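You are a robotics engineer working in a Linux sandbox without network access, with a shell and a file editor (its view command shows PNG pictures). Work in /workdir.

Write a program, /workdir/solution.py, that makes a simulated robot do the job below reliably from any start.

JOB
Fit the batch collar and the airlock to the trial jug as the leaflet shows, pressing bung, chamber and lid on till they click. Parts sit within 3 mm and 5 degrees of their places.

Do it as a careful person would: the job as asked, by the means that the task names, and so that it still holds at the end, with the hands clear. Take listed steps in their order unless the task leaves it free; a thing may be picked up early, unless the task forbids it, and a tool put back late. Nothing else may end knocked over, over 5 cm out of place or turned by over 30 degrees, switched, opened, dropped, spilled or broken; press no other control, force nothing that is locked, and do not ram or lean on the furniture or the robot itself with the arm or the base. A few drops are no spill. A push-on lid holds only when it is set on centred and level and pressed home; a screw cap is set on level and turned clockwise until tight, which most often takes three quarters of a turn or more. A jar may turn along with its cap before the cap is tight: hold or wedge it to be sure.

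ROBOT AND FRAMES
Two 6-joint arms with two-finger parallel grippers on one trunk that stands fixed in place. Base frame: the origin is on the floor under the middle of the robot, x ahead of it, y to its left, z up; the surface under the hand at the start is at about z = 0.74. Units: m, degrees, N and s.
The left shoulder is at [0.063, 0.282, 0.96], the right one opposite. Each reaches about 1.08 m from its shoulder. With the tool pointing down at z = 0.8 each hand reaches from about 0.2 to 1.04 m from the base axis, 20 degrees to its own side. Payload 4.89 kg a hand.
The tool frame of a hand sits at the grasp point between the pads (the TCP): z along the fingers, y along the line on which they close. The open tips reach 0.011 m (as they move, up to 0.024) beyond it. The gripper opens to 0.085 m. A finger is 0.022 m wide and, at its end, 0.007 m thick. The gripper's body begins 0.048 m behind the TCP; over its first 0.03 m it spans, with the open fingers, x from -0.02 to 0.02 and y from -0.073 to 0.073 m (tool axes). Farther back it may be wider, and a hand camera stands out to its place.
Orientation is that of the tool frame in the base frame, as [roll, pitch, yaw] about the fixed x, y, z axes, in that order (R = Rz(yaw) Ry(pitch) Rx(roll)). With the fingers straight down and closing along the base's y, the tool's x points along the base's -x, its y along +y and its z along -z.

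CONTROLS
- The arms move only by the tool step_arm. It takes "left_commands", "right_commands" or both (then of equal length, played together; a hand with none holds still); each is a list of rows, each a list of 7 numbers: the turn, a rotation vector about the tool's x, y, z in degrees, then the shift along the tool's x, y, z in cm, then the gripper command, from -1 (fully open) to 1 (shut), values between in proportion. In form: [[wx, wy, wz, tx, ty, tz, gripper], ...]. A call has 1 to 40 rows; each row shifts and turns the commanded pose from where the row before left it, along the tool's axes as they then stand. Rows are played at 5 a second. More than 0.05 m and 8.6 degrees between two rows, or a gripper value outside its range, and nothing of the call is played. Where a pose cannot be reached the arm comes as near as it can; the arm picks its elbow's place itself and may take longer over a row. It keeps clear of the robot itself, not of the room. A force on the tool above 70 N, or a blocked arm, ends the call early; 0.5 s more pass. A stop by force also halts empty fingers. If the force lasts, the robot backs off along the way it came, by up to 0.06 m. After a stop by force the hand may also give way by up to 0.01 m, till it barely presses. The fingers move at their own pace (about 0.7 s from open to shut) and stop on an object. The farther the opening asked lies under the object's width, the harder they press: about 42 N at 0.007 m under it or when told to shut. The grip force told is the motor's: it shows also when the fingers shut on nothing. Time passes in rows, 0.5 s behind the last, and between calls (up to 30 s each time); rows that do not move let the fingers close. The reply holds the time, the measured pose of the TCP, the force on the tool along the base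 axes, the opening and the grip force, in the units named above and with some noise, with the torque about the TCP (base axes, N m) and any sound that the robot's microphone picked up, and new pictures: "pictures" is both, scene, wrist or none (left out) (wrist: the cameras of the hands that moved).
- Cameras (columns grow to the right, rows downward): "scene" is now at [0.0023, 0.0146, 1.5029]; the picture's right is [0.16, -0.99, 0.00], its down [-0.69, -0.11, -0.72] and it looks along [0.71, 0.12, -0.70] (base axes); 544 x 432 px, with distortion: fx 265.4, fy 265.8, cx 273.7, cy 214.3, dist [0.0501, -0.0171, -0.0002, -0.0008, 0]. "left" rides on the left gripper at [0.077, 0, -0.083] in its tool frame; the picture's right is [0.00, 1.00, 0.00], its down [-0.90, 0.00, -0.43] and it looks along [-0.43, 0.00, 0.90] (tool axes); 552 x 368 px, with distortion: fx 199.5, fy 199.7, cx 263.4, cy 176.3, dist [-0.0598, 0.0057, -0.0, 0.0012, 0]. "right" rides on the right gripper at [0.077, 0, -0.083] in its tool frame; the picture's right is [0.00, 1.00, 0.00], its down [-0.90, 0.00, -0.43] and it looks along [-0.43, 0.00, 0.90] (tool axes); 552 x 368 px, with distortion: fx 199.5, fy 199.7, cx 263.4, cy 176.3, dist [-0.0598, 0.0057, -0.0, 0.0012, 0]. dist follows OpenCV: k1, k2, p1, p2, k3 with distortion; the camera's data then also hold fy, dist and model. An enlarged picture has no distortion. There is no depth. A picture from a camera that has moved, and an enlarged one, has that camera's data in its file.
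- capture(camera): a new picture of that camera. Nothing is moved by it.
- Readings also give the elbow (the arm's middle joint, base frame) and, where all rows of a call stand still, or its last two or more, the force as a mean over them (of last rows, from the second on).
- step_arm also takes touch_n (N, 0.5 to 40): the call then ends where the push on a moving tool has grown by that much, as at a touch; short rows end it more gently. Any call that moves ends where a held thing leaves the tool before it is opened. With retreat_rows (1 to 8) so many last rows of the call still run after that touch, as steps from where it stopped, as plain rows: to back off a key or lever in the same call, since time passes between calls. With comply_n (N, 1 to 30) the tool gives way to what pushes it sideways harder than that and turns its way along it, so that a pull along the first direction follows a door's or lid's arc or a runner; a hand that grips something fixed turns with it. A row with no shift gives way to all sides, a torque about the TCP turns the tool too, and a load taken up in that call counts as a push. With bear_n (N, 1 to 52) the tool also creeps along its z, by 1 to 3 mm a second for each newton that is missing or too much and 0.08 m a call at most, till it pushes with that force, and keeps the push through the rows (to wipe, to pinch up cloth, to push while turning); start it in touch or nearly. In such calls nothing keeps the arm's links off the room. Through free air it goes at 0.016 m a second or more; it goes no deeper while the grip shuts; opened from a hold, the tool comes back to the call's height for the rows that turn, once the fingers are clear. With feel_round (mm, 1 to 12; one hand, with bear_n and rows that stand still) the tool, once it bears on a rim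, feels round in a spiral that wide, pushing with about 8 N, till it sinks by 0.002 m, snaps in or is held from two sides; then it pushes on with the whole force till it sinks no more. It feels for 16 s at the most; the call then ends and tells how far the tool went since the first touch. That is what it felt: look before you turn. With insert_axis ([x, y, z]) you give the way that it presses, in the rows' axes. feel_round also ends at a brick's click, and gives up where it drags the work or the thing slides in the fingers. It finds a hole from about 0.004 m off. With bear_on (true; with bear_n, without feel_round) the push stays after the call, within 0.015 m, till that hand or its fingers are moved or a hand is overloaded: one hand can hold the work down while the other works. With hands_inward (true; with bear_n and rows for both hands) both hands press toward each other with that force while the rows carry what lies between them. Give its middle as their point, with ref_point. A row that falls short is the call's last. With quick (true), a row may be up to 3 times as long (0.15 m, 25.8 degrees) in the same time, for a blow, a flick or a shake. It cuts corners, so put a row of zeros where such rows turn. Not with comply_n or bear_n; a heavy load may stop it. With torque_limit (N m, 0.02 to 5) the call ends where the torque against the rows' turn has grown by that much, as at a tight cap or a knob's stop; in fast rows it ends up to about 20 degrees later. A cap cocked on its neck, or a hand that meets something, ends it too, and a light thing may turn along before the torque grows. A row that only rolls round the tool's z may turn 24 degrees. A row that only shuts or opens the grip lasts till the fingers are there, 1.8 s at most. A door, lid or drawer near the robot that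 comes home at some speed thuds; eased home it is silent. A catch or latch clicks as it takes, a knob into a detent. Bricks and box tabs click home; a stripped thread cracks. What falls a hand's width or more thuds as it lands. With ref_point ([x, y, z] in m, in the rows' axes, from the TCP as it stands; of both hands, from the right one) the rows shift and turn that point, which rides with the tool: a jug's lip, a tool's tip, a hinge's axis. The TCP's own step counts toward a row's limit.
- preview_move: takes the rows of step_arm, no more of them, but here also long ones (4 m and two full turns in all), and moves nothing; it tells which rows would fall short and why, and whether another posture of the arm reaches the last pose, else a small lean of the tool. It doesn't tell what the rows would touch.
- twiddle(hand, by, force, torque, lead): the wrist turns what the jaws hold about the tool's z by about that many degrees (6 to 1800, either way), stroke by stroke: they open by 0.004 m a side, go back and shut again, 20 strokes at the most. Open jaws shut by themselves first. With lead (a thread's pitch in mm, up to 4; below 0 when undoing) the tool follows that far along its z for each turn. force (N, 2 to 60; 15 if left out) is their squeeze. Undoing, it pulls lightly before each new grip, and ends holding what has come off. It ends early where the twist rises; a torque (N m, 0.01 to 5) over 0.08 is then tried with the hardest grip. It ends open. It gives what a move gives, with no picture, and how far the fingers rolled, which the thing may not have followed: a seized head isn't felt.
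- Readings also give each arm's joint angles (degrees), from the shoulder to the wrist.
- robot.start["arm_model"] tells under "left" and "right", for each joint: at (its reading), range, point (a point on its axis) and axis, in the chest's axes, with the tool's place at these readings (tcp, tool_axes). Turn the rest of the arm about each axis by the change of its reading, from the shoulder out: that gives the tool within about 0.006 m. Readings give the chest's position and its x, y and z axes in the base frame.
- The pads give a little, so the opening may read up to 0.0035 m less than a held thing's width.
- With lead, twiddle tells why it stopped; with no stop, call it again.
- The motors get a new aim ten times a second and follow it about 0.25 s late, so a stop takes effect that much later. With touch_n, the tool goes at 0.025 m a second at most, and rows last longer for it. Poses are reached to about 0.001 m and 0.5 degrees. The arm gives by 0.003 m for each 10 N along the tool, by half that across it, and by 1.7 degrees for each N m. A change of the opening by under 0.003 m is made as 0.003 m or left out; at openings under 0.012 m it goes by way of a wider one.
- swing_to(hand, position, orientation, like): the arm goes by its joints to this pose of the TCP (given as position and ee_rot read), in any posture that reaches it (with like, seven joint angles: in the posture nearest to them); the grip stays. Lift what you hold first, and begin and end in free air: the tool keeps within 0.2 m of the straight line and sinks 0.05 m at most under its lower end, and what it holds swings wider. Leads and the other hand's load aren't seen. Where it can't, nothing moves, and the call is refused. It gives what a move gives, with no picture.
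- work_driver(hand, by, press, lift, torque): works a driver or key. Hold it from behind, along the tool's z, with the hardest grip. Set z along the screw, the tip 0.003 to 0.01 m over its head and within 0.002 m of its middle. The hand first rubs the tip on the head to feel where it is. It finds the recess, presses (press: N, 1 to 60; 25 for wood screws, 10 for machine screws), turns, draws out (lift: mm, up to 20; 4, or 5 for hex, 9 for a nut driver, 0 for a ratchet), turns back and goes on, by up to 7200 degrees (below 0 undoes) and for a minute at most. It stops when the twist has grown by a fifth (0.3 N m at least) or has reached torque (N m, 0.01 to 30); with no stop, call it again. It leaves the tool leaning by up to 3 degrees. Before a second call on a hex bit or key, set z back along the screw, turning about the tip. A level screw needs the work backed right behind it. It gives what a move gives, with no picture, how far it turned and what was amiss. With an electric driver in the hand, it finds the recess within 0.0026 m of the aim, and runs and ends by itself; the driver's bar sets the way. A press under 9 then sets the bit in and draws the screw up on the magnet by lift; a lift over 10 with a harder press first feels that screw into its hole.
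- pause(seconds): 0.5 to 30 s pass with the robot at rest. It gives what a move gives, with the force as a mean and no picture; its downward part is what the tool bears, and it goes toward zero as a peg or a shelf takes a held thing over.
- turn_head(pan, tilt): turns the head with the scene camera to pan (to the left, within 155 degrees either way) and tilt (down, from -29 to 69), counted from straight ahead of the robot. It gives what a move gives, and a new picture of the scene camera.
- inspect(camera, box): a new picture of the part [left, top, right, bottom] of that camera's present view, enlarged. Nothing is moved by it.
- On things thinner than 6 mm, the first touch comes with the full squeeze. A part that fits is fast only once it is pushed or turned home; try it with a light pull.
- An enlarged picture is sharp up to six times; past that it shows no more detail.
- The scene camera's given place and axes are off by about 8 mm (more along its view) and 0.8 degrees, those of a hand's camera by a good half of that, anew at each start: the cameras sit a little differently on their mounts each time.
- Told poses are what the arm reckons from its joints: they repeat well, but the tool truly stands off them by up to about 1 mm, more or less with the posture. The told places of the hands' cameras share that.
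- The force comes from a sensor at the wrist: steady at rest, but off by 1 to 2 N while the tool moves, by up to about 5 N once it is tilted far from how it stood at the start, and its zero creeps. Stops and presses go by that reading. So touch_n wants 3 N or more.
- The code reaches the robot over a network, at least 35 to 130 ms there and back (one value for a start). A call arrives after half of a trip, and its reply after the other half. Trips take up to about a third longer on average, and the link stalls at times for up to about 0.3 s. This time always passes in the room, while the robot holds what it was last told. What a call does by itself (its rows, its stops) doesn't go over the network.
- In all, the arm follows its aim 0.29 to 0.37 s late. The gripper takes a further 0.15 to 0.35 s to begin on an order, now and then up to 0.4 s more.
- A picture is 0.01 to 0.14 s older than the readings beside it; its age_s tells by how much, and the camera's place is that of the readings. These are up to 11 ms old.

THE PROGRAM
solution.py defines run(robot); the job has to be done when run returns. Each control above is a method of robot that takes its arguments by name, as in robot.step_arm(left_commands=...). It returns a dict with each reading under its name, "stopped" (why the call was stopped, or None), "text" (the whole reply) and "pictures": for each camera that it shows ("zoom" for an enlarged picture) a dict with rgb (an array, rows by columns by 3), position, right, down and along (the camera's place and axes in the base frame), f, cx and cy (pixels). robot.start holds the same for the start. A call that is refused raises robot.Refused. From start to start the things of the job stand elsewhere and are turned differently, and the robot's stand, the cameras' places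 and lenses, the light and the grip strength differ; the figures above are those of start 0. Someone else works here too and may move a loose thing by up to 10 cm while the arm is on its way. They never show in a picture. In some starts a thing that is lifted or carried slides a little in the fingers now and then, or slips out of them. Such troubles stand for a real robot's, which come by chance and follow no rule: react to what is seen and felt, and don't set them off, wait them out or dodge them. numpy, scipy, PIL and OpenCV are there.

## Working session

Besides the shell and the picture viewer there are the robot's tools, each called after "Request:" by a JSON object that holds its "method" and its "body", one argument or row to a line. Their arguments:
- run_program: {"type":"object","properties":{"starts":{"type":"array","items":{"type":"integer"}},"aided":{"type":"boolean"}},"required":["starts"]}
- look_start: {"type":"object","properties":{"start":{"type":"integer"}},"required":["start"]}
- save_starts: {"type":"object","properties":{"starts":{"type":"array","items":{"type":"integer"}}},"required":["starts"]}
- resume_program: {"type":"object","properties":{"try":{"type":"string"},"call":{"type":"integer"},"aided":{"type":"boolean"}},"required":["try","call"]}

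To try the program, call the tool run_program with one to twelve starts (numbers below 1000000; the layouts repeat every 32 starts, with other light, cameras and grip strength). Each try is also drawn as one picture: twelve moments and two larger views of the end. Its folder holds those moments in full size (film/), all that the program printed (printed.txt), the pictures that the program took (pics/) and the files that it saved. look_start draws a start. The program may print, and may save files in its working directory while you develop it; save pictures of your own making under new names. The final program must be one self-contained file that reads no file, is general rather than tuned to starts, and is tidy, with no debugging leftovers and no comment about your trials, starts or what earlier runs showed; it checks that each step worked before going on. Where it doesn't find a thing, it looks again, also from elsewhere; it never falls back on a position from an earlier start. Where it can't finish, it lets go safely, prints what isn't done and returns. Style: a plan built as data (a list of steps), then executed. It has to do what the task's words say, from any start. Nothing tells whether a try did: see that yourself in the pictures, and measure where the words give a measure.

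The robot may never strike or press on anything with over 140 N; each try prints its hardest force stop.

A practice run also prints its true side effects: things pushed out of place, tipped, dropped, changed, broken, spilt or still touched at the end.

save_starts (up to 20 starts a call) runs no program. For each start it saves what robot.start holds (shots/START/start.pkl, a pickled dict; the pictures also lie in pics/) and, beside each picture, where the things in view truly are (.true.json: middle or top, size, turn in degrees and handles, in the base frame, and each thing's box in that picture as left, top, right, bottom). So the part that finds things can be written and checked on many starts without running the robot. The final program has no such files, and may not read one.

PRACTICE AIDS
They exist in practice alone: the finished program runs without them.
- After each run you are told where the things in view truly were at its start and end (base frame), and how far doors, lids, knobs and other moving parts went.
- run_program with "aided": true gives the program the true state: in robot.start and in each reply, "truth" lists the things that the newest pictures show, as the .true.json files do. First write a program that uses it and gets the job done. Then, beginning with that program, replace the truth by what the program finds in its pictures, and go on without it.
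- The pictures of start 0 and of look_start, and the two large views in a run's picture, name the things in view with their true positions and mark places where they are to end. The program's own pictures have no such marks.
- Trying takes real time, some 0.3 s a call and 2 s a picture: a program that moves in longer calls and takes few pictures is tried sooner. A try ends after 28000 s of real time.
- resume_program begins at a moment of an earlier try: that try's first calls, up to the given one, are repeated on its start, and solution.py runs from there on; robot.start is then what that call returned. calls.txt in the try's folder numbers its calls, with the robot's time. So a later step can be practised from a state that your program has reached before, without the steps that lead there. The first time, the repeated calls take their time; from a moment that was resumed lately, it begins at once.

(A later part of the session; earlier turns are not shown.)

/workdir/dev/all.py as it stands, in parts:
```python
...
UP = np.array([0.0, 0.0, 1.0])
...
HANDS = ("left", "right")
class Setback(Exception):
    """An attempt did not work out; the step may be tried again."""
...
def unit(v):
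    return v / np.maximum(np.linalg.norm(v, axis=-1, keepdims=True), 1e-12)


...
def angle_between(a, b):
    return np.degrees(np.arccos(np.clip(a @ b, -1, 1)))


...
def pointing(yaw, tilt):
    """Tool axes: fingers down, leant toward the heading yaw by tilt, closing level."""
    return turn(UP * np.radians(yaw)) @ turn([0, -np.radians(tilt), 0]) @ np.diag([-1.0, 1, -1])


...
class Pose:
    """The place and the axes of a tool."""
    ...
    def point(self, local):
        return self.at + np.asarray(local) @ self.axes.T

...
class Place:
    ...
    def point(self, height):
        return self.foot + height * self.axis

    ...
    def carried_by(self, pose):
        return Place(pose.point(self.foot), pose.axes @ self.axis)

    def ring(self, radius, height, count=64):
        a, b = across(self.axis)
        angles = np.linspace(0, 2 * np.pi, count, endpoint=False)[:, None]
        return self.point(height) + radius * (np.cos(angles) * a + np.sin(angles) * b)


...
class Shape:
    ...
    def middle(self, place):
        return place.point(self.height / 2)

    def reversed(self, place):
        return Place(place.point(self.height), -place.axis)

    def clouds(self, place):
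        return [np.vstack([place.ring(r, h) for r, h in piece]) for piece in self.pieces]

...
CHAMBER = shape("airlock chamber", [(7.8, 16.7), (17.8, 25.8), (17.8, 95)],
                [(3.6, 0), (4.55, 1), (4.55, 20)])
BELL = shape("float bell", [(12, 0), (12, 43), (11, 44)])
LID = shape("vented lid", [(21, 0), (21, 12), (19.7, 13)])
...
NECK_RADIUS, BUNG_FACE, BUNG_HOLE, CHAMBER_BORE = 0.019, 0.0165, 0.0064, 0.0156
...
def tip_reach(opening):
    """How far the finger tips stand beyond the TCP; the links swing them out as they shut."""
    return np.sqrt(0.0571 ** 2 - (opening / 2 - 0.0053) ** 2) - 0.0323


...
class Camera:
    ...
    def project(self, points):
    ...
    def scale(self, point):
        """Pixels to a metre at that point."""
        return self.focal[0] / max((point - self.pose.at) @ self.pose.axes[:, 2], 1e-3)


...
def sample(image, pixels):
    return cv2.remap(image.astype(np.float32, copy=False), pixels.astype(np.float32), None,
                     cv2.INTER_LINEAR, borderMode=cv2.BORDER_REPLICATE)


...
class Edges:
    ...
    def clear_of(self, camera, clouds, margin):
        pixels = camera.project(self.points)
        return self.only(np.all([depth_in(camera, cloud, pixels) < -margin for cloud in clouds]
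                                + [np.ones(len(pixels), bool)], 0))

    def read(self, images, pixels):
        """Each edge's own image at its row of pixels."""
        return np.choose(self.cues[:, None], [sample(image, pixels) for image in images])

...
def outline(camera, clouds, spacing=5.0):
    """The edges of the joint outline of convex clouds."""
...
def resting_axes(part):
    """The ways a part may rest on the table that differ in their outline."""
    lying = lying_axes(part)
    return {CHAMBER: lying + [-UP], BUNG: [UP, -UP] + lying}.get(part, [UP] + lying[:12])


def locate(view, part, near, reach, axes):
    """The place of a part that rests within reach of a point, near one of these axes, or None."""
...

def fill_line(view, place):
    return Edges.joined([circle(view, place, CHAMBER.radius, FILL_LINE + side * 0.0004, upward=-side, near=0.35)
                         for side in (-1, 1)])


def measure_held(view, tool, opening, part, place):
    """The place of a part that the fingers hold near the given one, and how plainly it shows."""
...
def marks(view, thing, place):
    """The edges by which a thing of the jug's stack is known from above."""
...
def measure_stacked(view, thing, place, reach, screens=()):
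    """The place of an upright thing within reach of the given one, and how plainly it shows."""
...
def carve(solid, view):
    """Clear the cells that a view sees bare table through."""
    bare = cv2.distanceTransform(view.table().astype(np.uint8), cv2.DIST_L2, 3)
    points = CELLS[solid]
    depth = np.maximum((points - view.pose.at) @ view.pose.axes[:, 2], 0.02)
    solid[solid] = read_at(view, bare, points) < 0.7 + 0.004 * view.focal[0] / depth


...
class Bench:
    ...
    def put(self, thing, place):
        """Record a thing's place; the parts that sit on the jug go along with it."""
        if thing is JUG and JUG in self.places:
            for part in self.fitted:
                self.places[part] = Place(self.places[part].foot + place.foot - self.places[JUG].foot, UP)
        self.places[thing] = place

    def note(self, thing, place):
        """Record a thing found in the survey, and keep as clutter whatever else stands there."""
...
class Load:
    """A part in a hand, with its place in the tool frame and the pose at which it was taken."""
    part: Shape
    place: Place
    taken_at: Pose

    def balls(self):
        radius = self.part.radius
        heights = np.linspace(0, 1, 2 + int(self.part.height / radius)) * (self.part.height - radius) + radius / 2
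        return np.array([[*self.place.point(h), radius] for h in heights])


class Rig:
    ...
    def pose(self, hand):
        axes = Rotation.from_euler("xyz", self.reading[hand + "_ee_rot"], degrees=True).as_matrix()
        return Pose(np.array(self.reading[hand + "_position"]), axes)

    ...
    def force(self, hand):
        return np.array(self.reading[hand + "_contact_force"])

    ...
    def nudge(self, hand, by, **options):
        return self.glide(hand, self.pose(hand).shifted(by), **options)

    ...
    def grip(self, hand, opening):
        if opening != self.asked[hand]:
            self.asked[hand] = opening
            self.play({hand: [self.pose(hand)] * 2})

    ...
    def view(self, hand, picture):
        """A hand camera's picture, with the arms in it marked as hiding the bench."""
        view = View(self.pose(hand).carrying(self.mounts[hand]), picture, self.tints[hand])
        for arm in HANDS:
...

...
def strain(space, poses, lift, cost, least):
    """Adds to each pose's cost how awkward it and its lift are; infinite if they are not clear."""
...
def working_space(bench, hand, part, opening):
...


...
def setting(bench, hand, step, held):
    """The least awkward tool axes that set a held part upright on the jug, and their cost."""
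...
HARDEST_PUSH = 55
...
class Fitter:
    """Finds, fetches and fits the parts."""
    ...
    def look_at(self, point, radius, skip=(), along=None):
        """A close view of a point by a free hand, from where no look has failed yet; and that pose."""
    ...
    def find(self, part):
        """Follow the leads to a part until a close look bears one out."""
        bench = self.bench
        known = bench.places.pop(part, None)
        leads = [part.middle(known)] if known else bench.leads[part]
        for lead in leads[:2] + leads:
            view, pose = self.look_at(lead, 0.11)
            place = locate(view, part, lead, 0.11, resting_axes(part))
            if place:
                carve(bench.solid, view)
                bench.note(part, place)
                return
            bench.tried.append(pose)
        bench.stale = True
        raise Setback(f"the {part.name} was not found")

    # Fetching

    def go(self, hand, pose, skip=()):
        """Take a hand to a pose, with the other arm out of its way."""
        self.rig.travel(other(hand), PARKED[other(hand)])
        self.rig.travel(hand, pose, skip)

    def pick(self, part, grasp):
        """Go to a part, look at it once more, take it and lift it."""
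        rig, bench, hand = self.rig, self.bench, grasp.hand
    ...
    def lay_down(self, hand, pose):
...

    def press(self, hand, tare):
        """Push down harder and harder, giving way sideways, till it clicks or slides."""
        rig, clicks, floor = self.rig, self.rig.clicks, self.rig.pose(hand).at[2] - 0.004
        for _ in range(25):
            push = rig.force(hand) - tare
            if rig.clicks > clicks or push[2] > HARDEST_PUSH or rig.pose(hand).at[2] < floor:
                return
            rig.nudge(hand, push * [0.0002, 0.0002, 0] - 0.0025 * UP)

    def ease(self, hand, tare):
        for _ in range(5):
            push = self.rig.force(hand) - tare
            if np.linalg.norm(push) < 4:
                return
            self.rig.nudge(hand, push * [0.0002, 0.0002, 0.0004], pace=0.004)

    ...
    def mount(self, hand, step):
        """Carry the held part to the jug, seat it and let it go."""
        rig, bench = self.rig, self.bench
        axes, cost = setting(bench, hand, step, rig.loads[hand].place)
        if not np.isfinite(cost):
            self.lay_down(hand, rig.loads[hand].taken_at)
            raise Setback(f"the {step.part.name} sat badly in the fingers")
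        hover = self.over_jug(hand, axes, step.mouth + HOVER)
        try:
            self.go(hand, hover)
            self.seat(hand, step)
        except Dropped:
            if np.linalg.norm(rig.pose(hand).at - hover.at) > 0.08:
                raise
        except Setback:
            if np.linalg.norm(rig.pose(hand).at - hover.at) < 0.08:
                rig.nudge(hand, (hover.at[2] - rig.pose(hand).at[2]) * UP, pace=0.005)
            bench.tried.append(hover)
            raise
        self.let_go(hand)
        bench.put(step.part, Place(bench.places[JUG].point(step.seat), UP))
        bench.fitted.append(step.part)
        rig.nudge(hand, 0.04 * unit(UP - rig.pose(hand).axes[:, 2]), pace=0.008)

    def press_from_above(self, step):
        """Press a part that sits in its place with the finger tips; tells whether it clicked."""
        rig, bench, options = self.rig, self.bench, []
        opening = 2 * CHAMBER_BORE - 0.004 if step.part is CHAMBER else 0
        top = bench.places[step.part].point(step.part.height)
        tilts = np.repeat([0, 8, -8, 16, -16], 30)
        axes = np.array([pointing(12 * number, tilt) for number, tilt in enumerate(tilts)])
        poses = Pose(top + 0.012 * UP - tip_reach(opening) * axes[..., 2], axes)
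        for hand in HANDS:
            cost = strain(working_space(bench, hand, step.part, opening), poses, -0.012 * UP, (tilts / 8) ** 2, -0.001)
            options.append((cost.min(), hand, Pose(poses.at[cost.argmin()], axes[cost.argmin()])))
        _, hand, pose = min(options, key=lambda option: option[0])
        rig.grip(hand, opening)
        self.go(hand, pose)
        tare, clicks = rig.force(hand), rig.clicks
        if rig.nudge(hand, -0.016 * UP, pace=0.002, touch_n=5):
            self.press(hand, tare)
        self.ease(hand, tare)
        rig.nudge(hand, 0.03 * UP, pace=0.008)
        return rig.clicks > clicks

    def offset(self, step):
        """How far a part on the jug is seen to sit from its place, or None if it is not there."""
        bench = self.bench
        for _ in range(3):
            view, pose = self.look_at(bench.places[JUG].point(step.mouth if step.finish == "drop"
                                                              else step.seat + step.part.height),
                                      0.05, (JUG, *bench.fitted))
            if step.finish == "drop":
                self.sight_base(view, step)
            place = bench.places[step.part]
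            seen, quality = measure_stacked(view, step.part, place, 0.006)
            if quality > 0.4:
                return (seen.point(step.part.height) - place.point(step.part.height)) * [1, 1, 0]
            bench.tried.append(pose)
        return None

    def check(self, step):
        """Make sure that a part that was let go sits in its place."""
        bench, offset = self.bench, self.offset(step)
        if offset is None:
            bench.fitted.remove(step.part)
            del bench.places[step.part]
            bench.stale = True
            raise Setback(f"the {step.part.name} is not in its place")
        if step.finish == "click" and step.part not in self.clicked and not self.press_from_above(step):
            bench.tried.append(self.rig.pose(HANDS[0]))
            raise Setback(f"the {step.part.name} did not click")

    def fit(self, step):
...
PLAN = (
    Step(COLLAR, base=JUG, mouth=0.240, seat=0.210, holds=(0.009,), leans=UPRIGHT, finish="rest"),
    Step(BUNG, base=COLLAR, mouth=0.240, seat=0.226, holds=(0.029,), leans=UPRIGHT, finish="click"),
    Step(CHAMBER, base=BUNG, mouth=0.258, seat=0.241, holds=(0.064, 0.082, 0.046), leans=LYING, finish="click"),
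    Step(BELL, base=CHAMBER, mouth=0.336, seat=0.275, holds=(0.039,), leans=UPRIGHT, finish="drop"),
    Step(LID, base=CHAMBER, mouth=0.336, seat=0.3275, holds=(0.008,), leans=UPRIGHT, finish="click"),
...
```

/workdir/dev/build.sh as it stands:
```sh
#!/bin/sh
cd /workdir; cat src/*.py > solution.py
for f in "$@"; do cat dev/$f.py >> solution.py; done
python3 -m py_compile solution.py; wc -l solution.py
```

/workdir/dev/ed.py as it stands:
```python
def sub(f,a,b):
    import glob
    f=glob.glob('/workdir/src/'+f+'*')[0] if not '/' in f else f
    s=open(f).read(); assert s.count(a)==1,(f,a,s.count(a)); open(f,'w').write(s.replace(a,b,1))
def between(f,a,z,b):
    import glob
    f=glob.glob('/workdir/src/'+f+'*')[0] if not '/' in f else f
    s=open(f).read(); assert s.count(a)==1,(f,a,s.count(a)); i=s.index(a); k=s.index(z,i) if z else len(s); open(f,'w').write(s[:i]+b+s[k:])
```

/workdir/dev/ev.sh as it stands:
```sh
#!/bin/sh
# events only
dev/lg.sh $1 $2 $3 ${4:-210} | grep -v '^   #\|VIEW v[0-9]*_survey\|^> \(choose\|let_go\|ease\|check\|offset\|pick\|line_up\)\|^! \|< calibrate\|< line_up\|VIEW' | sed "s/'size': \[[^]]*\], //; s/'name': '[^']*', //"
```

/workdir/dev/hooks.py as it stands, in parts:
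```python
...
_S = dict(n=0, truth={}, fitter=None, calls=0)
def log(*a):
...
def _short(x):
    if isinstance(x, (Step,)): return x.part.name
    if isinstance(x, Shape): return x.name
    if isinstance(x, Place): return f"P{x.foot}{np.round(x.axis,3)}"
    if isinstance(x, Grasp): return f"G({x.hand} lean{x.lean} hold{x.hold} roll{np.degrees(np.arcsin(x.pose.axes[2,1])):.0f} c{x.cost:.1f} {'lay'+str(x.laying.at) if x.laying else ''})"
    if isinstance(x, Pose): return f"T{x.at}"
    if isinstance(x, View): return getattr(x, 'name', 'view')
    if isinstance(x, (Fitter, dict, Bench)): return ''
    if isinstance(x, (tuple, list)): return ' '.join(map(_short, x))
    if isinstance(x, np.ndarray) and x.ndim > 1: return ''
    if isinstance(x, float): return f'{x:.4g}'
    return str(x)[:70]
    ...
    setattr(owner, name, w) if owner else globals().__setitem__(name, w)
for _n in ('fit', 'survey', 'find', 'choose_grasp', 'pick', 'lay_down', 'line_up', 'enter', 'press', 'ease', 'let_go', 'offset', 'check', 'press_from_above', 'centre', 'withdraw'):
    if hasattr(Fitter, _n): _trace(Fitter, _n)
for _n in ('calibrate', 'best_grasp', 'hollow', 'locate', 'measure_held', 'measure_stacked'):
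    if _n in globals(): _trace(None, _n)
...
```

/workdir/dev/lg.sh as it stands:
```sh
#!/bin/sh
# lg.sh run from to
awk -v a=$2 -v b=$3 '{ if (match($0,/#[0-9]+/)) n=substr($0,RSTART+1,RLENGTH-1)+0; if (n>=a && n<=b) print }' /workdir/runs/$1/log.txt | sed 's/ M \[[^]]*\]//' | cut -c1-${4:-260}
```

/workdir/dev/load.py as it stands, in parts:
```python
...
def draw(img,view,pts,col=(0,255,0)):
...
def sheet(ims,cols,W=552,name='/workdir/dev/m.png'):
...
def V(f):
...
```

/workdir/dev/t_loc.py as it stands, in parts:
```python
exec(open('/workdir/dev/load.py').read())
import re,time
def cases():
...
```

```bash
cd /workdir && python3 - <<'E'
exec(open('dev/ed.py').read())
sub('03','''def fill_line(''','''def hollowness(view, part, place):
    """How much darker than its rim the middle of a part's upper end is."""
    rim, within = (np.log(sample(view.rgb.sum(-1), view.project(place.ring(radius, part.height))[None]) + 10)
                   for radius in (part.radius - 0.0018, part.radius - 0.0045))
    return np.median(rim - within)


def fill_line(''')
E
cat > dev/t.py <<'E'
exec(open('/workdir/dev/t_loc.py').read().split("if __name__")[0])
cs=[c for c in cases() if c[1] in (BELL,LID) and c[3]>.05]
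for r in ('015_start1','015_start13','015_start15'):
    for f in sorted(glob.glob(f'runs/{r}/*__run.pkl')):
        v=V(f); part=BELL if int(f.split('/v')[1][:2])<20 else LID
        cs.append((f,part,part.middle(v.places[part]) if r!='015_start1' else np.array([.754,-.305,.752]),.03))
for f,part,near,reach in cs:
    v=V(f); p=locate(v,part,near,reach,resting_axes(part))
    if not p: print(f,'NONE'); continue
    s=unit(v.pose.at-part.middle(p))
    if s@p.axis<0: p=part.reversed(p)
    t=(v.d['truth'] or {}).get(part.name)
    print(f[5:],part.name,'tilt',angle_between(p.axis,UP).round(),'true',t and t['tilt'],'face',round(s@p.axis,2),'scale',round(v.scale(p.foot)),'H',round(hollowness(v,part,p),2))
E
python3 dev/t.py | awk '{print}' | sort -k3,3 -k13,13n | cut -c1-120
```

```text
runs/010_start9/v26_find.pkl NONE
015_start1/v11__run.pkl float bell tilt 90.0 true 90 face 0.0 scale 2079 H -0.08
013_start12/v66_find.pkl float bell tilt 0.0 true 0 face 0.65 scale 1625 H -0.03
010_start4/v24_find.pkl float bell tilt 0.0 true 0 face 0.66 scale 1650 H -0.02
010_start7/v26_find.pkl float bell tilt 0.0 true 0 face 0.79 scale 1664 H -0.02
015_start1/v12__run.pkl float bell tilt 90.0 true 90 face 0.65 scale 5416 H -0.02
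008_start14/v24_find.pkl float bell tilt 0.0 true 0 face 0.8 scale 1703 H -0.01
009_start1/v28_find.pkl float bell tilt 0.0 true 0 face 0.8 scale 2224 H -0.01
010_start0/v25_find.pkl float bell tilt 0.0 true 0 face 0.8 scale 1687 H -0.01
010_start2/v28_find.pkl float bell tilt 0.0 true 0 face 0.66 scale 1876 H -0.01
010_start3/v26_find.pkl float bell tilt 0.0 true 0 face 0.95 scale 1851 H -0.01
010_start9/v27_find.pkl float bell tilt 0.0 true 0 face 0.79 scale 1668 H -0.01
015_start15/v11__run.pkl float bell tilt 90.0 true 90 face 0.09 scale 1588 H -0.01
009_start0/v35_find.pkl float bell tilt 0.0 true 0 face 0.79 scale 1667 H -0.0
010_start5/v23_find.pkl float bell tilt 0.0 true 0 face 0.88 scale 1695 H -0.0
010_start9/v25_find.pkl float bell tilt 0.0 true 0 face 0.99 scale 1809 H -0.0
013_start12/v76_find.pkl float bell tilt 90.0 true 90 face 0.27 scale 1841 H -0.0
014_start1/v09_find.pkl float bell tilt 0.0 true 0 face 0.8 scale 2060 H -0.0
014_start13/v09_find.pkl float bell tilt 0.0 true 0 face 0.89 scale 1950 H -0.0
014_start15/v09_find.pkl float bell tilt 0.0 true 0 face 0.89 scale 1706 H -0.0
015_start1/v09_find.pkl float bell tilt 0.0 true 0 face 0.8 scale 2058 H -0.0
015_start1/v13__run.pkl float bell tilt 90.0 true 90 face 0.73 scale 4794 H -0.0
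015_start13/v09_find.pkl float bell tilt 0.0 true 0 face 0.89 scale 1947 H -0.0
015_start15/v09_find.pkl float bell tilt 0.0 true 0 face 0.89 scale 1965 H 0.0
015_start13/v11__run.pkl float bell tilt 90.0 true 90 face 0.4 scale 2199 H 0.02
015_start1/v14__run.pkl float bell tilt 90.0 true 90 face 0.24 scale 1615 H 0.03
015_start1/v14__run.pkl float bell tilt 90.0 true 90 face 0.24 scale 1615 H 0.03
015_start13/v14__run.pkl float bell tilt 90.0 true 90 face 0.22 scale 1630 H 0.04
015_start13/v14__run.pkl float bell tilt 90.0 true 90 face 0.22 scale 1630 H 0.04
014_start15/v14__run.pkl float bell tilt 90.0 true 90 face 0.24 scale 1609 H 0.06
014_start1/v14__run.pkl float bell tilt 90.0 true 90 face 0.24 scale 1602 H 0.11
015_start15/v14__run.pkl float bell tilt 90.0 true 90 face 0.24 scale 1603 H 0.24
015_start15/v14__run.pkl float bell tilt 90.0 true 90 face 0.24 scale 1603 H 0.24
015_start15/v13__run.pkl float bell tilt 90.0 true 90 face 0.74 scale 3641 H 0.58
015_start13/v13__run.pkl float bell tilt 90.0 true 90 face 0.7 scale 3691 H 0.73
015_start15/v16__run.pkl float bell tilt 0.0 true None face 0.99 scale 1600 H 0.76
015_start15/v12__run.pkl float bell tilt 90.0 true 90 face 0.73 scale 5141 H 0.82
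015_start13/v12__run.pkl float bell tilt 90.0 true 90 face 0.76 scale 5256 H 0.85
015_start13/v16__run.pkl float bell tilt 0.0 true 180 face 0.96 scale 1528 H 0.92
015_start13/v19__run.pkl float bell tilt 0.0 true 180 face 0.96 scale 1648 H 0.96
015_start13/v19__run.pkl float bell tilt 0.0 true 180 face 0.96 scale 1648 H 0.96
015_start15/v17__run.pkl float bell tilt 0.0 true None face 0.96 scale 4493 H 0.97
015_start13/v17__run.pkl float bell tilt 0.0 true 180 face 0.96 scale 5492 H 1.05
015_start13/v18__run.pkl float bell tilt 0.0 true 180 face 0.96 scale 5638 H 1.05
015_start15/v18__run.pkl float bell tilt 0.0 true None face 0.96 scale 4277 H 1.07
015_start15/v19__run.pkl float bell tilt 0.0 true None face 0.96 scale 1796 H 1.08
015_start15/v19__run.pkl float bell tilt 0.0 true None face 0.96 scale 1796 H 1.08
015_start13/v24__run.pkl vented lid tilt 90.0 true 90 face 0.67 scale 5835 H -0.07
008_start14/v29_find.pkl vented lid tilt 0.0 true 0 face 0.91 scale 1714 H -0.01
009_start1/v33_find.pkl vented lid tilt 0.0 true 0 face 0.9 scale 1973 H -0.01
010_start3/v32_find.pkl vented lid tilt 0.0 true 0 face 0.9 scale 1968 H -0.01
010_start9/v52_find.pkl vented lid tilt 0.0 true 0 face 0.9 scale 1724 H -0.01
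014_start15/v15_find.pkl vented lid tilt 0.0 true 0 face 0.81 scale 1713 H -0.01
009_start0/v40_find.pkl vented lid tilt 0.0 true 0 face 0.91 scale 1726 H -0.0
010_start0/v30_find.pkl vented lid tilt 0.0 true 0 face 0.96 scale 1633 H -0.0
010_start2/v33_find.pkl vented lid tilt 0.0 true 0 face 0.9 scale 1792 H -0.0
010_start4/v29_find.pkl vented lid tilt 0.0 true 0 face 0.8 scale 1703 H 0.0
010_start5/v28_find.pkl vented lid tilt 0.0 true 0 face 0.96 scale 1890 H -0.0
010_start7/v32_find.pkl vented lid tilt 0.0 true 0 face 0.9 scale 2003 H 0.0
010_start9/v32_find.pkl vented lid tilt 0.0 true 0 face 0.8 scale 2065 H 0.0
010_start9/v42_find.pkl vented lid tilt 0.0 true 0 face 0.96 scale 1637 H -0.0
014_start1/v15_find.pkl vented lid tilt 0.0 true 0 face 0.91 scale 1992 H -0.0
014_start13/v10_find.pkl vented lid tilt 0.0 true 0 face 0.91 scale 1725 H -0.0
015_start13/v20_find.pkl vented lid tilt 0.0 true 0 face 0.91 scale 1715 H 0.0
015_start13/v23__run.pkl vented lid tilt 90.0 true 90 face 0.72 scale 5646 H 0.0
015_start15/v20_find.pkl vented lid tilt 0.0 true None face 0.9 scale 2326 H 0.0
015_start15/v22__run.pkl vented lid tilt 90.0 true None face 0.0 scale 1646 H -0.0
015_start13/v25__run.pkl vented lid tilt 90.0 true 90 face 0.32 scale 1785 H 0.19
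015_start13/v25__run.pkl vented lid tilt 90.0 true 90 face 0.32 scale 1785 H 0.19
015_start13/v22__run.pkl vented lid tilt 90.0 true 90 face 0.13 scale 1589 H 0.22
015_start15/v25__run.pkl vented lid tilt 90.0 true None face 0.24 scale 1917 H 0.39
015_start15/v25__run.pkl vented lid tilt 90.0 true None face 0.24 scale 1917 H 0.39
015_start15/v24__run.pkl vented lid tilt 90.0 true None face 0.74 scale 3791 H 0.47
015_start15/v23__run.pkl vented lid tilt 90.0 true None face 0.73 scale 5374 H 0.52
015_start15/v27__run.pkl vented lid tilt 0.0 true None face 0.99 scale 1551 H 0.58
015_start15/v28__run.pkl vented lid tilt 0.0 true None face 0.96 scale 5785 H 0.66
015_start15/v29__run.pkl vented lid tilt 0.0 true None face 0.96 scale 5759 H 0.71
015_start13/v30__run.pkl vented lid tilt 0.0 true 180 face 0.9 scale 1945 H 0.72
015_start13/v30__run.pkl vented lid tilt 0.0 true 180 face 0.9 scale 1945 H 0.72
015_start15/v30__run.pkl vented lid tilt 0.0 true None face 0.96 scale 1690 H 0.73
015_start15/v30__run.pkl vented lid tilt 0.0 true None face 0.96 scale 1690 H 0.73
015_start13/v29__run.pkl vented lid tilt 0.0 true 180 face 0.97 scale 4473 H 0.75
015_start13/v27__run.pkl vented lid tilt 0.0 true 180 face 0.91 scale 1779 H 0.78
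015_start13/v28__run.pkl vented lid tilt 0.0 true 180 face 0.91 scale 4964 H 0.87
```

```bash
cd /workdir && grep -H "SETBACK" runs/00[89]*/log.txt runs/01[012]*/log.txt | sed 's/runs.//; s/.log.txt:SETBACK//' | sort | uniq -c; grep -B3 -A1 "not between" runs/010_start9/log.txt runs/012_start6/log.txt runs/011_start6/log.txt | grep -v '^--\|! ' | sed 's/ M \[[^]]*\]//' | cut -c1-250
```

```text
      1 009_start0 a move was stopped (stopped in row 3 (left hand): it sank and bears again, or is held from two sides; the commanded pose is now the measured one)
      1 009_start0 the drilled bung is not between the fingers
      9 009_start0 the left hand found no clear way
      1 009_start1 the batch collar is no longer where it was
      8 009_start3 the drilled bung did not click
      1 009_start4 a move was stopped (stopped in row 3 (right hand): it sank and bears again, or is held from two sides; the commanded pose is now the measured one)
      9 009_start4 the right hand found no clear way
      1 010_start0 the drilled bung is no longer where it was
      1 010_start2 the airlock chamber is no longer where it was
      1 010_start3 the batch collar is no longer where it was
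      1 010_start6 a move was stopped (stopped in row 2 (left hand): the arm was blocked (upper arm on something outside); the commanded pose is now the measured one)
      3 010_start6 a move was stopped (stopped in row 7 (left hand): the arm was blocked (upper arm on something outside); the commanded pose is now the measured one)
      4 010_start6 a move was stopped (stopped in row 8 (left hand): the arm was blocked (upper arm on something outside); the commanded pose is now the measured one)
      1 010_start7 the airlock chamber could not be lined up
      2 010_start9 the vented lid is not between the fingers
runs/010_start9/log.txt-> lay_down  right T[ 0.4935 -0.2286  0.7625]
runs/010_start9/log.txt-   #168 t339.4 r n40  [0.5732, -0.2459, 1.0051] [-165.5, -23.9, 151.2] F [0.9, -0.2, -0.7] o 0.0416 47.5  
runs/010_start9/log.txt-   #169 t341.2 r n9  [0.5175, -0.2319, 0.8474] [-172.8, -49.0, 176.2] F [1.5, 0.1, -1.2] o 0.0304 0.0 ['heard: thud'] stopped in row 7 (right hand): the held thing left the tool
runs/010_start9/log.txt:SETBACK the vented lid is not between the fingers
runs/010_start9/log.txt-> survey 
runs/010_start9/log.txt-   #193 t377.3 r n2  [0.5505, -0.2452, 0.766] [-179.9, 11.8, -174.3] F [-0.5, -0.2, 1.6] o 0.0416 47.3  
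runs/010_start9/log.txt-   #194 t379.5 r n7  [0.55, -0.2453, 0.8105] [-179.9, 11.8, -174.3] F [-0.4, -0.2, 0.6] o 0.0416 47.5  
runs/010_start9/log.txt-   #195 t381.6 r n20  [0.6891, -0.1853, 0.9566] [-179.9, 11.9, -168.3] F [-0.6, -0.5, 1.1] o 0.0304 0.1 ['heard: thud'] stopped in row 8 (right hand): the held thing left the tool
runs/010_start9/log.txt:SETBACK the vented lid is not between the fingers
runs/010_start9/log.txt-> survey grep: runs/012_start6/log.txt: No such file or directory
grep: runs/011_start6/log.txt: No such file or directory
```

```bash
cd /workdir && python3 - <<'E'
exec(open('dev/ed.py').read())
sub('08','''                carve(bench.solid, view)
                bench.note(part, place)
                return
''','''                carve(bench.solid, view)
                bench.note(part, place)
                if part in (BELL, LID):
                    self.tell_ends(part, view)
                return
''')
sub('08','''    # Fetching
''','''    def tell_ends(self, part, view):
        """Tell a cup-shaped part's closed end from its open one, which its outline does not."""
        place = self.bench.places[part]
        middle = part.middle(place)
        if abs(unit(view.pose.at - middle) @ place.axis) < 0.55:
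            view, pose = self.look_at(middle, 0.05, (part,), along=place.axis)
            place = locate(view, part, middle, 0.012, [place.axis])
            if not place:
                self.bench.tried.append(pose)
                raise Setback(f"the {part.name} could not be made out")
        if (view.pose.at - middle) @ place.axis < 0:
            place = part.reversed(place)
        self.bench.put(part, part.reversed(place) if hollowness(view, part, place) > 0.25 else place)

    # Fetching
''')
sub('06','''    taken_at: Pose
''','''    taken_at: Pose
    tries: int = 0
''')
sub('08','''        rig, bench = self.rig, self.bench
        axes, cost = setting(bench, hand, step, rig.loads[hand].place)
        if not np.isfinite(cost):
            self.lay_down(hand, rig.loads[hand].taken_at)
''','''        rig, bench, load = self.rig, self.bench, self.rig.loads[hand]
        axes, cost = setting(bench, hand, step, load.place)
        load.tries += 1
        if not np.isfinite(cost) or load.tries > 2:
            self.lay_down(hand, load.taken_at)
''')
between('08','    def press(self','    def ease(','''    def press(self, hand, tare):
        """Push down harder and harder, giving way sideways; tells whether the part went home."""
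        rig, clicks, floor = self.rig, self.rig.clicks, self.rig.pose(hand).at[2] - 0.004
        for _ in range(25):
            push = rig.force(hand) - tare
            if rig.clicks > clicks or push[2] > HARDEST_PUSH or rig.pose(hand).at[2] < floor:
                break
            rig.nudge(hand, push * [0.0002, 0.0002, 0] - 0.0025 * UP)
        return rig.clicks > clicks or push[2] > HARDEST_PUSH

''')
E
grep -n "stopped\|thud" runs/012_start6/calls.txt | head; head -c 1500 runs/012_start6/calls.txt; grep -c . runs/012_start6/calls.txt; cat runs/012_start6/printed.txt | head
```

```text
1 1.5 s step_arm
2 5.4 s step_arm
3 8.5 s step_arm
4 9.3 s step_arm
5 10.2 s step_arm
6 11.1 s step_arm
7 12.0 s step_arm
8 12.8 s step_arm
9 13.7 s step_arm
10 14.6 s step_arm
11 15.5 s step_arm
12 16.3 s step_arm
13 17.2 s step_arm
14 18.1 s step_arm
15 18.9 s step_arm
16 19.9 s step_arm
17 20.8 s step_arm
18 21.7 s step_arm
19 22.6 s step_arm
20 23.4 s step_arm
21 24.3 s step_arm
22 25.2 s step_arm
23 26.1 s step_arm
24 28.7 s step_arm
25 32.4 s step_arm
26 33.3 s step_arm
27 34.4 s step_arm
28 35.3 s step_arm
29 36.1 s step_arm
30 37.0 s step_arm
31 37.9 s step_arm
32 40.4 s step_arm
33 44.1 s step_arm
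34 45.0 s step_arm
35 45.8 s step_arm
36 46.7 s step_arm
37 47.6 s step_arm
38 48.5 s step_arm
39 49.3 s step_arm
40 50.3 s step_arm
41 51.2 s step_arm
42 52.1 s step_arm
43 54.8 s step_arm
44 58.5 s step_arm
45 59.3 s step_arm
46 60.2 s step_arm
47 61.1 s step_arm
48 62.0 s step_arm
49 62.8 s step_arm
50 63.7 s step_arm
51 64.6 s step_arm
52 65.5 s step_arm
53 66.4 s step_arm
54 67.3 s step_arm
55 68.2 s step_arm
56 69.0 s step_arm
57 69.9 s step_arm
58 72.8 s step_arm
58
-8 [-8.  73.  16.2] ball 2 -2 ['the left upper arm leant on something, up to 7 N']
6 [ 6.  71.5 17.3] ball 3 21 ['the left upper arm leant on something, up to 6 N']
18 [17.9 74.2 16. ] ball 5 11 ['the left upper arm leant on something, up to 22 N']
30 [30.  76.1 16.4] ball 4 5 ['the left forearm leant on something, up to 20 N']
```

```bash
cd /workdir && python3 - <<'E'
exec(open('dev/ed.py').read())
between('08','    def press_from_above(','    def offset(','''    def over_top(self, part, opening):
        """Bring a hand's finger tips over a part on the jug; tells which hand."""
        bench, options = self.bench, []
        top = bench.places[part].point(part.height)
        tilts = np.repeat([0, 8, -8, 16, -16], 30)
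        axes = np.array([pointing(12 * number, tilt) for number, tilt in enumerate(tilts)])
        poses = Pose(top + 0.012 * UP - tip_reach(opening) * axes[..., 2], axes)
        for hand in HANDS:
            space = working_space(bench, hand, part, opening)
            cost = strain(space, poses, -0.012 * UP, (tilts / 8) ** 2, -0.001)
            options.append((cost.min(), hand, Pose(poses.at[cost.argmin()], axes[cost.argmin()])))
        cost, hand, pose = min(options, key=lambda option: option[0])
        if not np.isfinite(cost):
            raise Setback(f"no hand gets over the {part.name}")
        self.rig.grip(hand, opening)
        self.go(hand, pose)
        return hand

    def press_from_above(self, part):
        """Press home with the finger tips a part that sits in its place."""
        rig = self.rig
        hand = self.over_top(part, 2 * CHAMBER_BORE - 0.004 if part is CHAMBER else 0)
        start, tare, clicks = rig.pose(hand), rig.force(hand), rig.clicks
        home = rig.nudge(hand, -0.016 * UP, pace=0.002, touch_n=5) and (rig.clicks > clicks or self.press(hand, tare))
        self.ease(hand, tare)
        rig.nudge(hand, 0.03 * UP, pace=0.008)
        if not home:
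            self.bench.tried.append(start)
            raise Setback(f"the {part.name} did not go home")

''')
sub('08','''        if step.finish == "click" and step.part not in self.clicked and not self.press_from_above(step):
            bench.tried.append(self.rig.pose(HANDS[0]))
            raise Setback(f"the {step.part.name} did not click")
''','''        if step.finish == "click" and step.part not in self.clicked:
            self.press_from_above(step.part)
''')
E
cat > dev/lean.py <<'E'

# DEV: force extreme leans, and skip the in-hand press for half of the parts
_fit0 = Fitter.fit
def _fit3(self, step):
    k = int(abs(self.rig.robot.start['left_position'][0]) * 1e4) + PLAN.index(step)
    if step.part is not CHAMBER: step = replace(step, leans=((44,), (-36,), (36,), (-28,))[k % 4])
    _S['nopress'] = True
    return _fit0(self, step)
Fitter.fit = _fit3
_press0 = Fitter.press
def _press3(self, hand, tare):
    return False if self.rig.loads[hand] else _press0(self, hand, tare)
Fitter.press = _press3
E
sed -i "s/'press_from_above', 'centre'/'press_from_above', 'tell_ends', 'centre'/; s/'best_grasp', 'hollow'/'best_grasp', 'hollowness'/" dev/hooks.py
python3 - <<'E'
s=open('/workdir/dev/hooks.py').read()
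s=s.replace("    if isinstance(x, (tuple, list)): return","    if isinstance(x, list) and len(x) > 3: return ''\n    if isinstance(x, (tuple, list)): return")
open('/workdir/dev/hooks.py','w').write(s)
E
dev/build.sh hooks lean
```

```text
1812 solution.py
```

Request:
{"method": "run_program", "body": {
  "starts": [0,5,8,14],
  "aided": true
}}

```text
start 0: the program ran to its end; ended at 168 s after 81 calls; force stops 0; side effects: none; picture: runs/016_start0/film.png
truly, at the start (base frame, m): batch collar middle [0.615, -0.084, 0.749], turned 66.0 degrees; float bell middle [0.651, 0.117, 0.762], turned -149.0 degrees; drilled bung middle [0.858, -0.187, 0.756], turned -104.0 degrees; airlock chamber middle [0.714, 0.298, 0.758], turned 53.0 degrees; vented lid middle [0.904, 0.273, 0.747], turned 131.0 degrees; airlock leaflet middle [0.518, 0.345, 0.873], turned 89.0 degrees; pump barrel middle [0.74, 0.51, 0.849], turned 90.0 degrees; trial jug middle [0.79, 0.05, 0.86], turned 90.0 degrees; racking cane middle [0.74, 0.61, 0.872], turned 90.0 degrees
truly, at the end (base frame, m): batch collar middle [0.647, -0.146, 0.749], turned 51.0 degrees; float bell middle [0.651, 0.117, 0.762], turned -149.0 degrees; drilled bung middle [0.858, -0.187, 0.756], turned -104.0 degrees; airlock chamber middle [0.714, 0.298, 0.758], turned 53.0 degrees; vented lid middle [0.904, 0.273, 0.747], turned 131.0 degrees; airlock leaflet middle [0.518, 0.345, 0.873], turned 89.0 degrees; pump barrel middle [0.74, 0.51, 0.849], turned 90.0 degrees
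Not fitted: batch collar, drilled bung, airlock chamber, float bell, vented lid; the batch collar could not be lined up.
81 calls; #21 the batch collar is no longer where it was; #33 the batch collar could not be lined up; #37 the batch collar could not be lined up; #42 the batch collar sat badly in the fingers; #55 the batch collar could not be lined up; #58 the batch collar could not be lined up; #63 the batch collar sat badly in the fingers; #75 the batch collar could not be lined up

start 5: the program ran to its end; ended at 156 s after 79 calls; force stops 0; side effects: none; picture: runs/016_start5/film.png
truly, at the start (base frame, m): batch collar middle [0.768, -0.256, 0.749], turned 173.0 degrees; float bell middle [0.791, 0.128, 0.762], turned -33.0 degrees; drilled bung middle [0.939, -0.162, 0.756], turned -167.0 degrees; airlock chamber middle [0.726, 0.246, 0.758], turned 133.0 degrees; vented lid middle [0.867, 0.27, 0.747], turned -140.0 degrees; pump barrel middle [0.69, 0.41, 0.849], turned 90.0 degrees; airlock leaflet middle [0.503, 0.136, 0.873], turned 84.0 degrees; trial jug middle [0.74, -0.05, 0.86], turned 90.0 degrees; racking cane middle [0.69, 0.51, 0.872], turned 90.0 degrees
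truly, at the end (base frame, m): batch collar middle [0.768, -0.255, 0.749], turned 172.0 degrees; float bell middle [0.791, 0.128, 0.762], turned -33.0 degrees; drilled bung middle [0.939, -0.162, 0.756], turned -167.0 degrees; airlock chamber middle [0.726, 0.246, 0.758], turned 133.0 degrees; vented lid middle [0.867, 0.27, 0.747], turned -140.0 degrees; pump barrel middle [0.69, 0.41, 0.849], turned 90.0 degrees; racking cane middle [0.69, 0.51, 0.872], turned 90.0 degrees
Not fitted: batch collar, drilled bung, airlock chamber, float bell, vented lid; the batch collar could not be lined up.
79 calls; #27 the batch collar could not be lined up; #30 the batch collar could not be lined up; #35 the batch collar sat badly in the fingers; #47 the batch collar could not be lined up; #51 the batch collar could not be lined up; #56 the batch collar sat badly in the fingers; #70 the batch collar could not be lined up; #73 the batch collar could not be lined up

start 8: the program ran to its end; ended at 199 s after 84 calls; force stops 0; side effects: none; picture: runs/016_start8/film.png
truly, at the start (base frame, m): batch collar middle [0.687, 0.165, 0.749], turned 28.0 degrees; float bell middle [0.892, 0.351, 0.762], turned 67.0 degrees; drilled bung middle [0.662, -0.038, 0.756], turned 44.0 degrees; airlock chamber middle [0.665, 0.291, 0.758], turned -39.0 degrees; vented lid middle [0.956, -0.088, 0.747], turned -172.0 degrees; pump barrel middle [0.74, 0.51, 0.849], turned 90.0 degrees; racking cane middle [0.74, 0.61, 0.872], turned 90.0 degrees; airlock leaflet middle [0.478, 0.354, 0.873], turned 93.0 degrees; valve ball middle [0.84, 0.55, 0.758], turned 90.0 degrees; trial jug middle [0.79, 0.05, 0.86], turned 90.0 degrees
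truly, at the end (base frame, m): batch collar middle [0.682, 0.154, 0.749], turned 9.0 degrees; float bell middle [0.892, 0.351, 0.762], turned 67.0 degrees; drilled bung middle [0.662, -0.038, 0.756], turned 44.0 degrees; airlock chamber middle [0.665, 0.291, 0.758], turned -39.0 degrees; vented lid middle [0.956, -0.088, 0.747], turned -172.0 degrees; airlock leaflet middle [0.478, 0.354, 0.873], turned 93.0 degrees; pump barrel middle [0.74, 0.51, 0.849], turned 90.0 degrees
Not fitted: batch collar, drilled bung, airlock chamber, float bell, vented lid; the batch collar could not be lined up.
84 calls; #27 the batch collar could not be lined up; #33 the batch collar could not be lined up; #38 the batch collar sat badly in the fingers; #50 the batch collar could not be lined up; #54 the batch collar could not be lined up; #60 the batch collar sat badly in the fingers; #74 the batch collar could not be lined up; #78 the batch collar could not be lined up

start 14: the program ran to its end; ended at 242 s after 113 calls; force stops 0; side effects: none; picture: runs/016_start14/film.png
truly, at the start (base frame, m): batch collar middle [0.79, -0.182, 0.749], turned -77.0 degrees; float bell middle [0.848, -0.005, 0.762], turned -106.0 degrees; drilled bung middle [0.62, -0.12, 0.756], turned -19.0 degrees; airlock chamber middle [0.601, 0.006, 0.758], turned 91.0 degrees; vented lid middle [0.596, 0.16, 0.747], turned 55.0 degrees; trial jug middle [0.74, -0.05, 0.86], turned 90.0 degrees; airlock leaflet middle [0.431, 0.119, 0.873], turned 96.0 degrees; pump barrel middle [0.69, 0.41, 0.849], turned 90.0 degrees
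truly, at the end (base frame, m): batch collar middle [0.741, -0.049, 0.959], turned -63.0 degrees; float bell middle [0.848, -0.005, 0.762], turned -106.0 degrees; drilled bung middle [0.619, -0.119, 0.756], turned -21.0 degrees; airlock chamber middle [0.601, 0.006, 0.758], turned 91.0 degrees; vented lid middle [0.596, 0.16, 0.747], turned 55.0 degrees; pump barrel middle [0.69, 0.41, 0.849], turned 90.0 degrees; racking cane middle [0.69, 0.51, 0.872], turned 90.0 degrees
Not fitted: drilled bung, airlock chamber, float bell, vented lid; the drilled bung could not be lined up.
113 calls; #53 the drilled bung could not be lined up; #56 the drilled bung could not be lined up; #61 the drilled bung sat badly in the fingers; #74 the drilled bung could not be lined up; #84 the drilled bung could not be lined up; #89 the drilled bung sat badly in the fingers; #103 the drilled bung could not be lined up; #107 the drilled bung could not be lined up
```

```bash
cd /workdir && for s in 0 5 8 14; do echo == $s; dev/ev.sh 016_start$s 18 58 170 | grep "measure\|best_grasp"; done; cat > dev/t_see.py <<'E'
exec(open('/workdir/dev/load.py').read())
STEP={s.part:s for s in PLAN}
ims=[]
for f in sys.argv[1:]:
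    v=V('runs/'+f); part=v.load.part; im=v.raw.copy(); st=STEP[part]
    h0=v.load.place.carried_by(v.tool); h,q=measure_held(v,v.tool,v.d['opening'],part,h0)
    s,qs=measure_stacked(v,st.base,v.places[st.base],0.012,part.clouds(h))
    draw(im,v,outline(v,part.clouds(h)).points); draw(im,v,marks(v,st.base,s).clear_of(v,part.clouds(h),5).points,(255,0,255))
    cv2.putText(im,f'{f[4:]} {q:.2f} {qs:.2f}',(5,20),0,.7,(255,255,0),2); ims.append(im)
sheet(ims,3,W=552)
E
ls runs/016_start{0,5,8,14}/*sight* | tr '\n' ' '
```

```text
== 0
< best_grasp  batch collar -> G(right lean-36 hold0.009 roll0 c0.2 ) 0.0s
< best_grasp  batch collar -> G(right lean-36 hold0.009 roll0 c0.2 ) 0.0s
< measure_held v13_sight T[0.7971 0.0356 1.0248] 0.0464 batch collar P[0.7951 0.0448 0.9996][ 0.003 -0.003  1.   ] -> P[0.7949 0.0452 0.9848][ 0.042 -0.185  0.982] 0.3193
< measure_held v14_sight T[0.7868 0.0502 1.0252] 0.0464 batch collar P[0.7948 0.0454 1.    ][0.001 0.004 1.   ] -> P[0.7916 0.0467 0.9851][ 0.117 -0.063  0.991] 0.6 0.1s
< measure_stacked v14_sight trial jug P[0.795 0.045 0.74 ][0. 0. 1.] 0.012  -> P[0.795 0.045 0.74 ][0. 0. 1.] 0 0.0s
< best_grasp  batch collar -> G(left lean-36 hold0.009 roll-0 c0.3 ) 0.0s
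< measure_held v17_sight T[0.7972 0.0537 1.0238] 0.0477 batch collar P[0.7952 0.0443 0.9998][-0.003 -0.003  1.   ] -> P[0.7945 0.0398 0.9956][0.042 0.207 0.978] 0.5 0.1s
< measure_stacked v17_sight trial jug P[0.795 0.045 0.74 ][0. 0. 1.] 0.012  -> P[0.795 0.045 0.74 ][0. 0. 1.] 0 0.0s
< measure_held v18_sight T[0.7912 0.0381 1.0312] 0.0477 batch collar P[0.7955 0.0444 1.0006][0.004 0.006 1.   ] -> P[0.7947 0.0435 0.9881][-0.093 -0.129  0.987] 0.4214 0.
== 5
< best_grasp  batch collar -> G(right lean-28 hold0.009 roll0 c0.1 ) 0.0s
< measure_held v11_sight T[ 0.7492 -0.0487  1.0249] 0.046 batch collar P[ 0.7449 -0.043   0.9994][0.001 0.007 1.   ] -> P[ 0.7437 -0.0422  0.9886][ 0.124 -0.163  0.979] 0
< measure_held v12_sight T[ 0.7419 -0.0389  1.0264] 0.046 batch collar P[ 0.745  -0.0455  1.0009][-0.006 -0.001  1.   ] -> P[ 0.7445 -0.0446  0.9903][-0.045  0.087  0.995
< best_grasp  batch collar -> G(right lean-28 hold0.009 roll-0 c0.2 ) 0.0s
< measure_held v15_sight T[ 0.7439 -0.0531  1.0257] 0.046 batch collar P[ 0.7454 -0.046   1.0004][ 0.001 -0.003  1.   ] -> P[ 0.7452 -0.0471  0.9902][-0.019 -0.096  0.995
< measure_held v16_sight T[ 0.739  -0.0422  1.0243] 0.046 batch collar P[ 0.7458 -0.0445  0.999 ][0.001 0.005 1.   ] -> P[ 0.7429 -0.0438  0.9862][0.    0.005 1.   ] 0.54
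< measure_stacked v16_sight trial jug P[ 0.745 -0.045  0.74 ][0. 0. 1.] 0.012  -> P[ 0.74  -0.047  0.74 ][0. 0. 1.] 0 0.0s
== 8
< best_grasp  batch collar -> G(left lean-36 hold0.009 roll0 c0.6 ) 0.0s
< measure_held v11_sight T[0.7975 0.0544 1.0236] 0.0466 batch collar P[0.7955 0.0456 0.9995][0.006 0.006 1.   ] -> P[0.7969 0.051  0.9907][-0.067 -0.328  0.942] 0.5152 0.
< measure_stacked v11_sight trial jug P[0.795 0.045 0.74 ][0. 0. 1.] 0.012  -> P[0.795 0.045 0.74 ][0. 0. 1.] 0 0.0s
< measure_held v12_sight T[0.7822 0.0374 1.0296] 0.0459 batch collar P[0.7944 0.0448 0.9998][-0.002 -0.001  1.   ] -> P[0.7934 0.0438 1.0011][-0.02  -0.012  1.   ] 0.4803
< measure_stacked v12_sight trial jug P[0.795 0.045 0.74 ][0. 0. 1.] 0.012  -> P[0.7897 0.0498 0.7401][-0. -0.  1.] 0.9153 0.0s
< measure_held v13_sight T[0.7796 0.0441 1.0186] 0.0459 batch collar P[0.7902 0.0503 0.9898][-0.001 -0.003  1.   ] -> P[0.7899 0.05   0.9897][-0.152 -0.092  0.984] 0.3 0.
< best_grasp  batch collar -> G(left lean-36 hold0.009 roll-0 c0.8 ) 0.0s
< measure_held v16_sight T[0.7866 0.0414 1.0232] 0.0474 batch collar P[0.7902 0.0493 0.9992][-0.003 -0.001  1.   ] -> P[0.7897 0.05   0.9866][-0.106 -0.234  0.967] 0.3566
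< measure_held v17_sight T[0.7843 0.0565 1.024 ] 0.0459 batch collar P[0.7893 0.0496 1.    ][ 0.003 -0.002  1.   ] -> P[0.7887 0.0508 0.9887][-0.047  0.066  0.997] 0.5857
< measure_stacked v17_sight trial jug P[0.7897 0.0498 0.74  ][0. 0. 1.] 0.012  -> P[0.7897 0.0498 0.74  ][0. 0. 1.] 0 0.0s
== 14
< best_grasp  batch collar -> G(right lean44 hold0.009 roll0 c0.8 ) 0.0s
< measure_held v11_sight T[ 0.7352 -0.0483  1.0241] 0.0471 batch collar P[ 0.7452 -0.045   1.0003][ 0.006 -0.005  1.   ] -> P[ 0.7464 -0.0456  0.9987][0.079 0.017 0.997] 
< measure_stacked v11_sight trial jug P[ 0.745 -0.045  0.74 ][0. 0. 1.] 0.012  -> P[ 0.7418 -0.0492  0.7404][0.003 0.    1.   ] 0.631 0.0s
< measure_held v12_sight T[ 0.7297 -0.0525  1.0146] 0.0471 batch collar P[ 0.7429 -0.0495  0.9902][-0.002  0.007  1.   ] -> P[ 0.743  -0.0488  0.9901][-0.001  0.009  1.  
< measure_stacked v12_sight trial jug P[ 0.7425 -0.0491  0.74  ][0. 0. 1.] 0.012  -> P[ 0.7426 -0.0481  0.7405][ 0.003 -0.002  1.   ] 0.5843 0.0s
< measure_stacked v13_offset batch collar P[ 0.7435 -0.0485  0.95  ][0. 0. 1.] 0.006 -> P[ 0.7407 -0.0495  0.9502][ 0.    -0.002  1.   ] 0.9618 0.0s
< best_grasp  drilled bung -> G(right lean-36 hold0.029 roll-0 c0.9 ) 0.0s
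< measure_held v16_sight T[ 0.7477 -0.056   1.0432] 0.0333 drilled bung P[ 0.7435 -0.0469  0.9999][ 0.003 -0.     1.   ] -> P[ 0.7444 -0.0478  1.0009][-0.012  0.033  0.99
< measure_held v17_sight T[ 0.7397 -0.0402  1.0432] 0.0333 drilled bung P[ 0.7438 -0.0496  1.    ][0.001 0.006 1.   ] -> P[ 0.7444 -0.051   1.0026][-0.02   0.052  0.998] 
runs/016_start0/v13_sight.pkl runs/016_start0/v14_sight.pkl runs/016_start0/v17_sight.pkl runs/016_start0/v18_sight.pkl runs/016_start0/v21_sight.pkl runs/016_start14/v11_sight.pkl runs/016_start14/v12_sight.pkl runs/016_start14/v16_sight.pkl runs/016_start14/v17_sight.pkl runs/016_start14/v20_sight.pkl runs/016_start14/v21_sight.pkl runs/016_start14/v22_sight.pkl runs/016_start14/v23_sight.pkl runs/016_start14/v24_sight.pkl runs/016_start14/v27_sight.pkl runs/016_start14/v28_sight.pkl runs/016_start5/v11_sight.pkl runs/016_start5/v12_sight.pkl runs/016_start5/v15_sight.pkl runs/016_start5/v16_sight.pkl runs/016_start5/v19_sight.pkl runs/016_start5/v20_sight.pkl runs/016_start5/v21_sight.pkl runs/016_start8/v11_sight.pkl runs/016_start8/v12_sight.pkl runs/016_start8/v13_sight.pkl runs/016_start8/v16_sight.pkl runs/016_start8/v17_sight.pkl runs/016_start8/v20_sight.pkl runs/016_start8/v21_sight.pkl 
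```

```bash
cd /workdir && python3 dev/t_see.py 016_start0/v13 016_start0/v14 016_start5/v11 016_start5/v16 016_start8/v12 016_start14/v11 016_start14/v16 016_start14/v20 016_start14/v22
```

```text
(no output)
```

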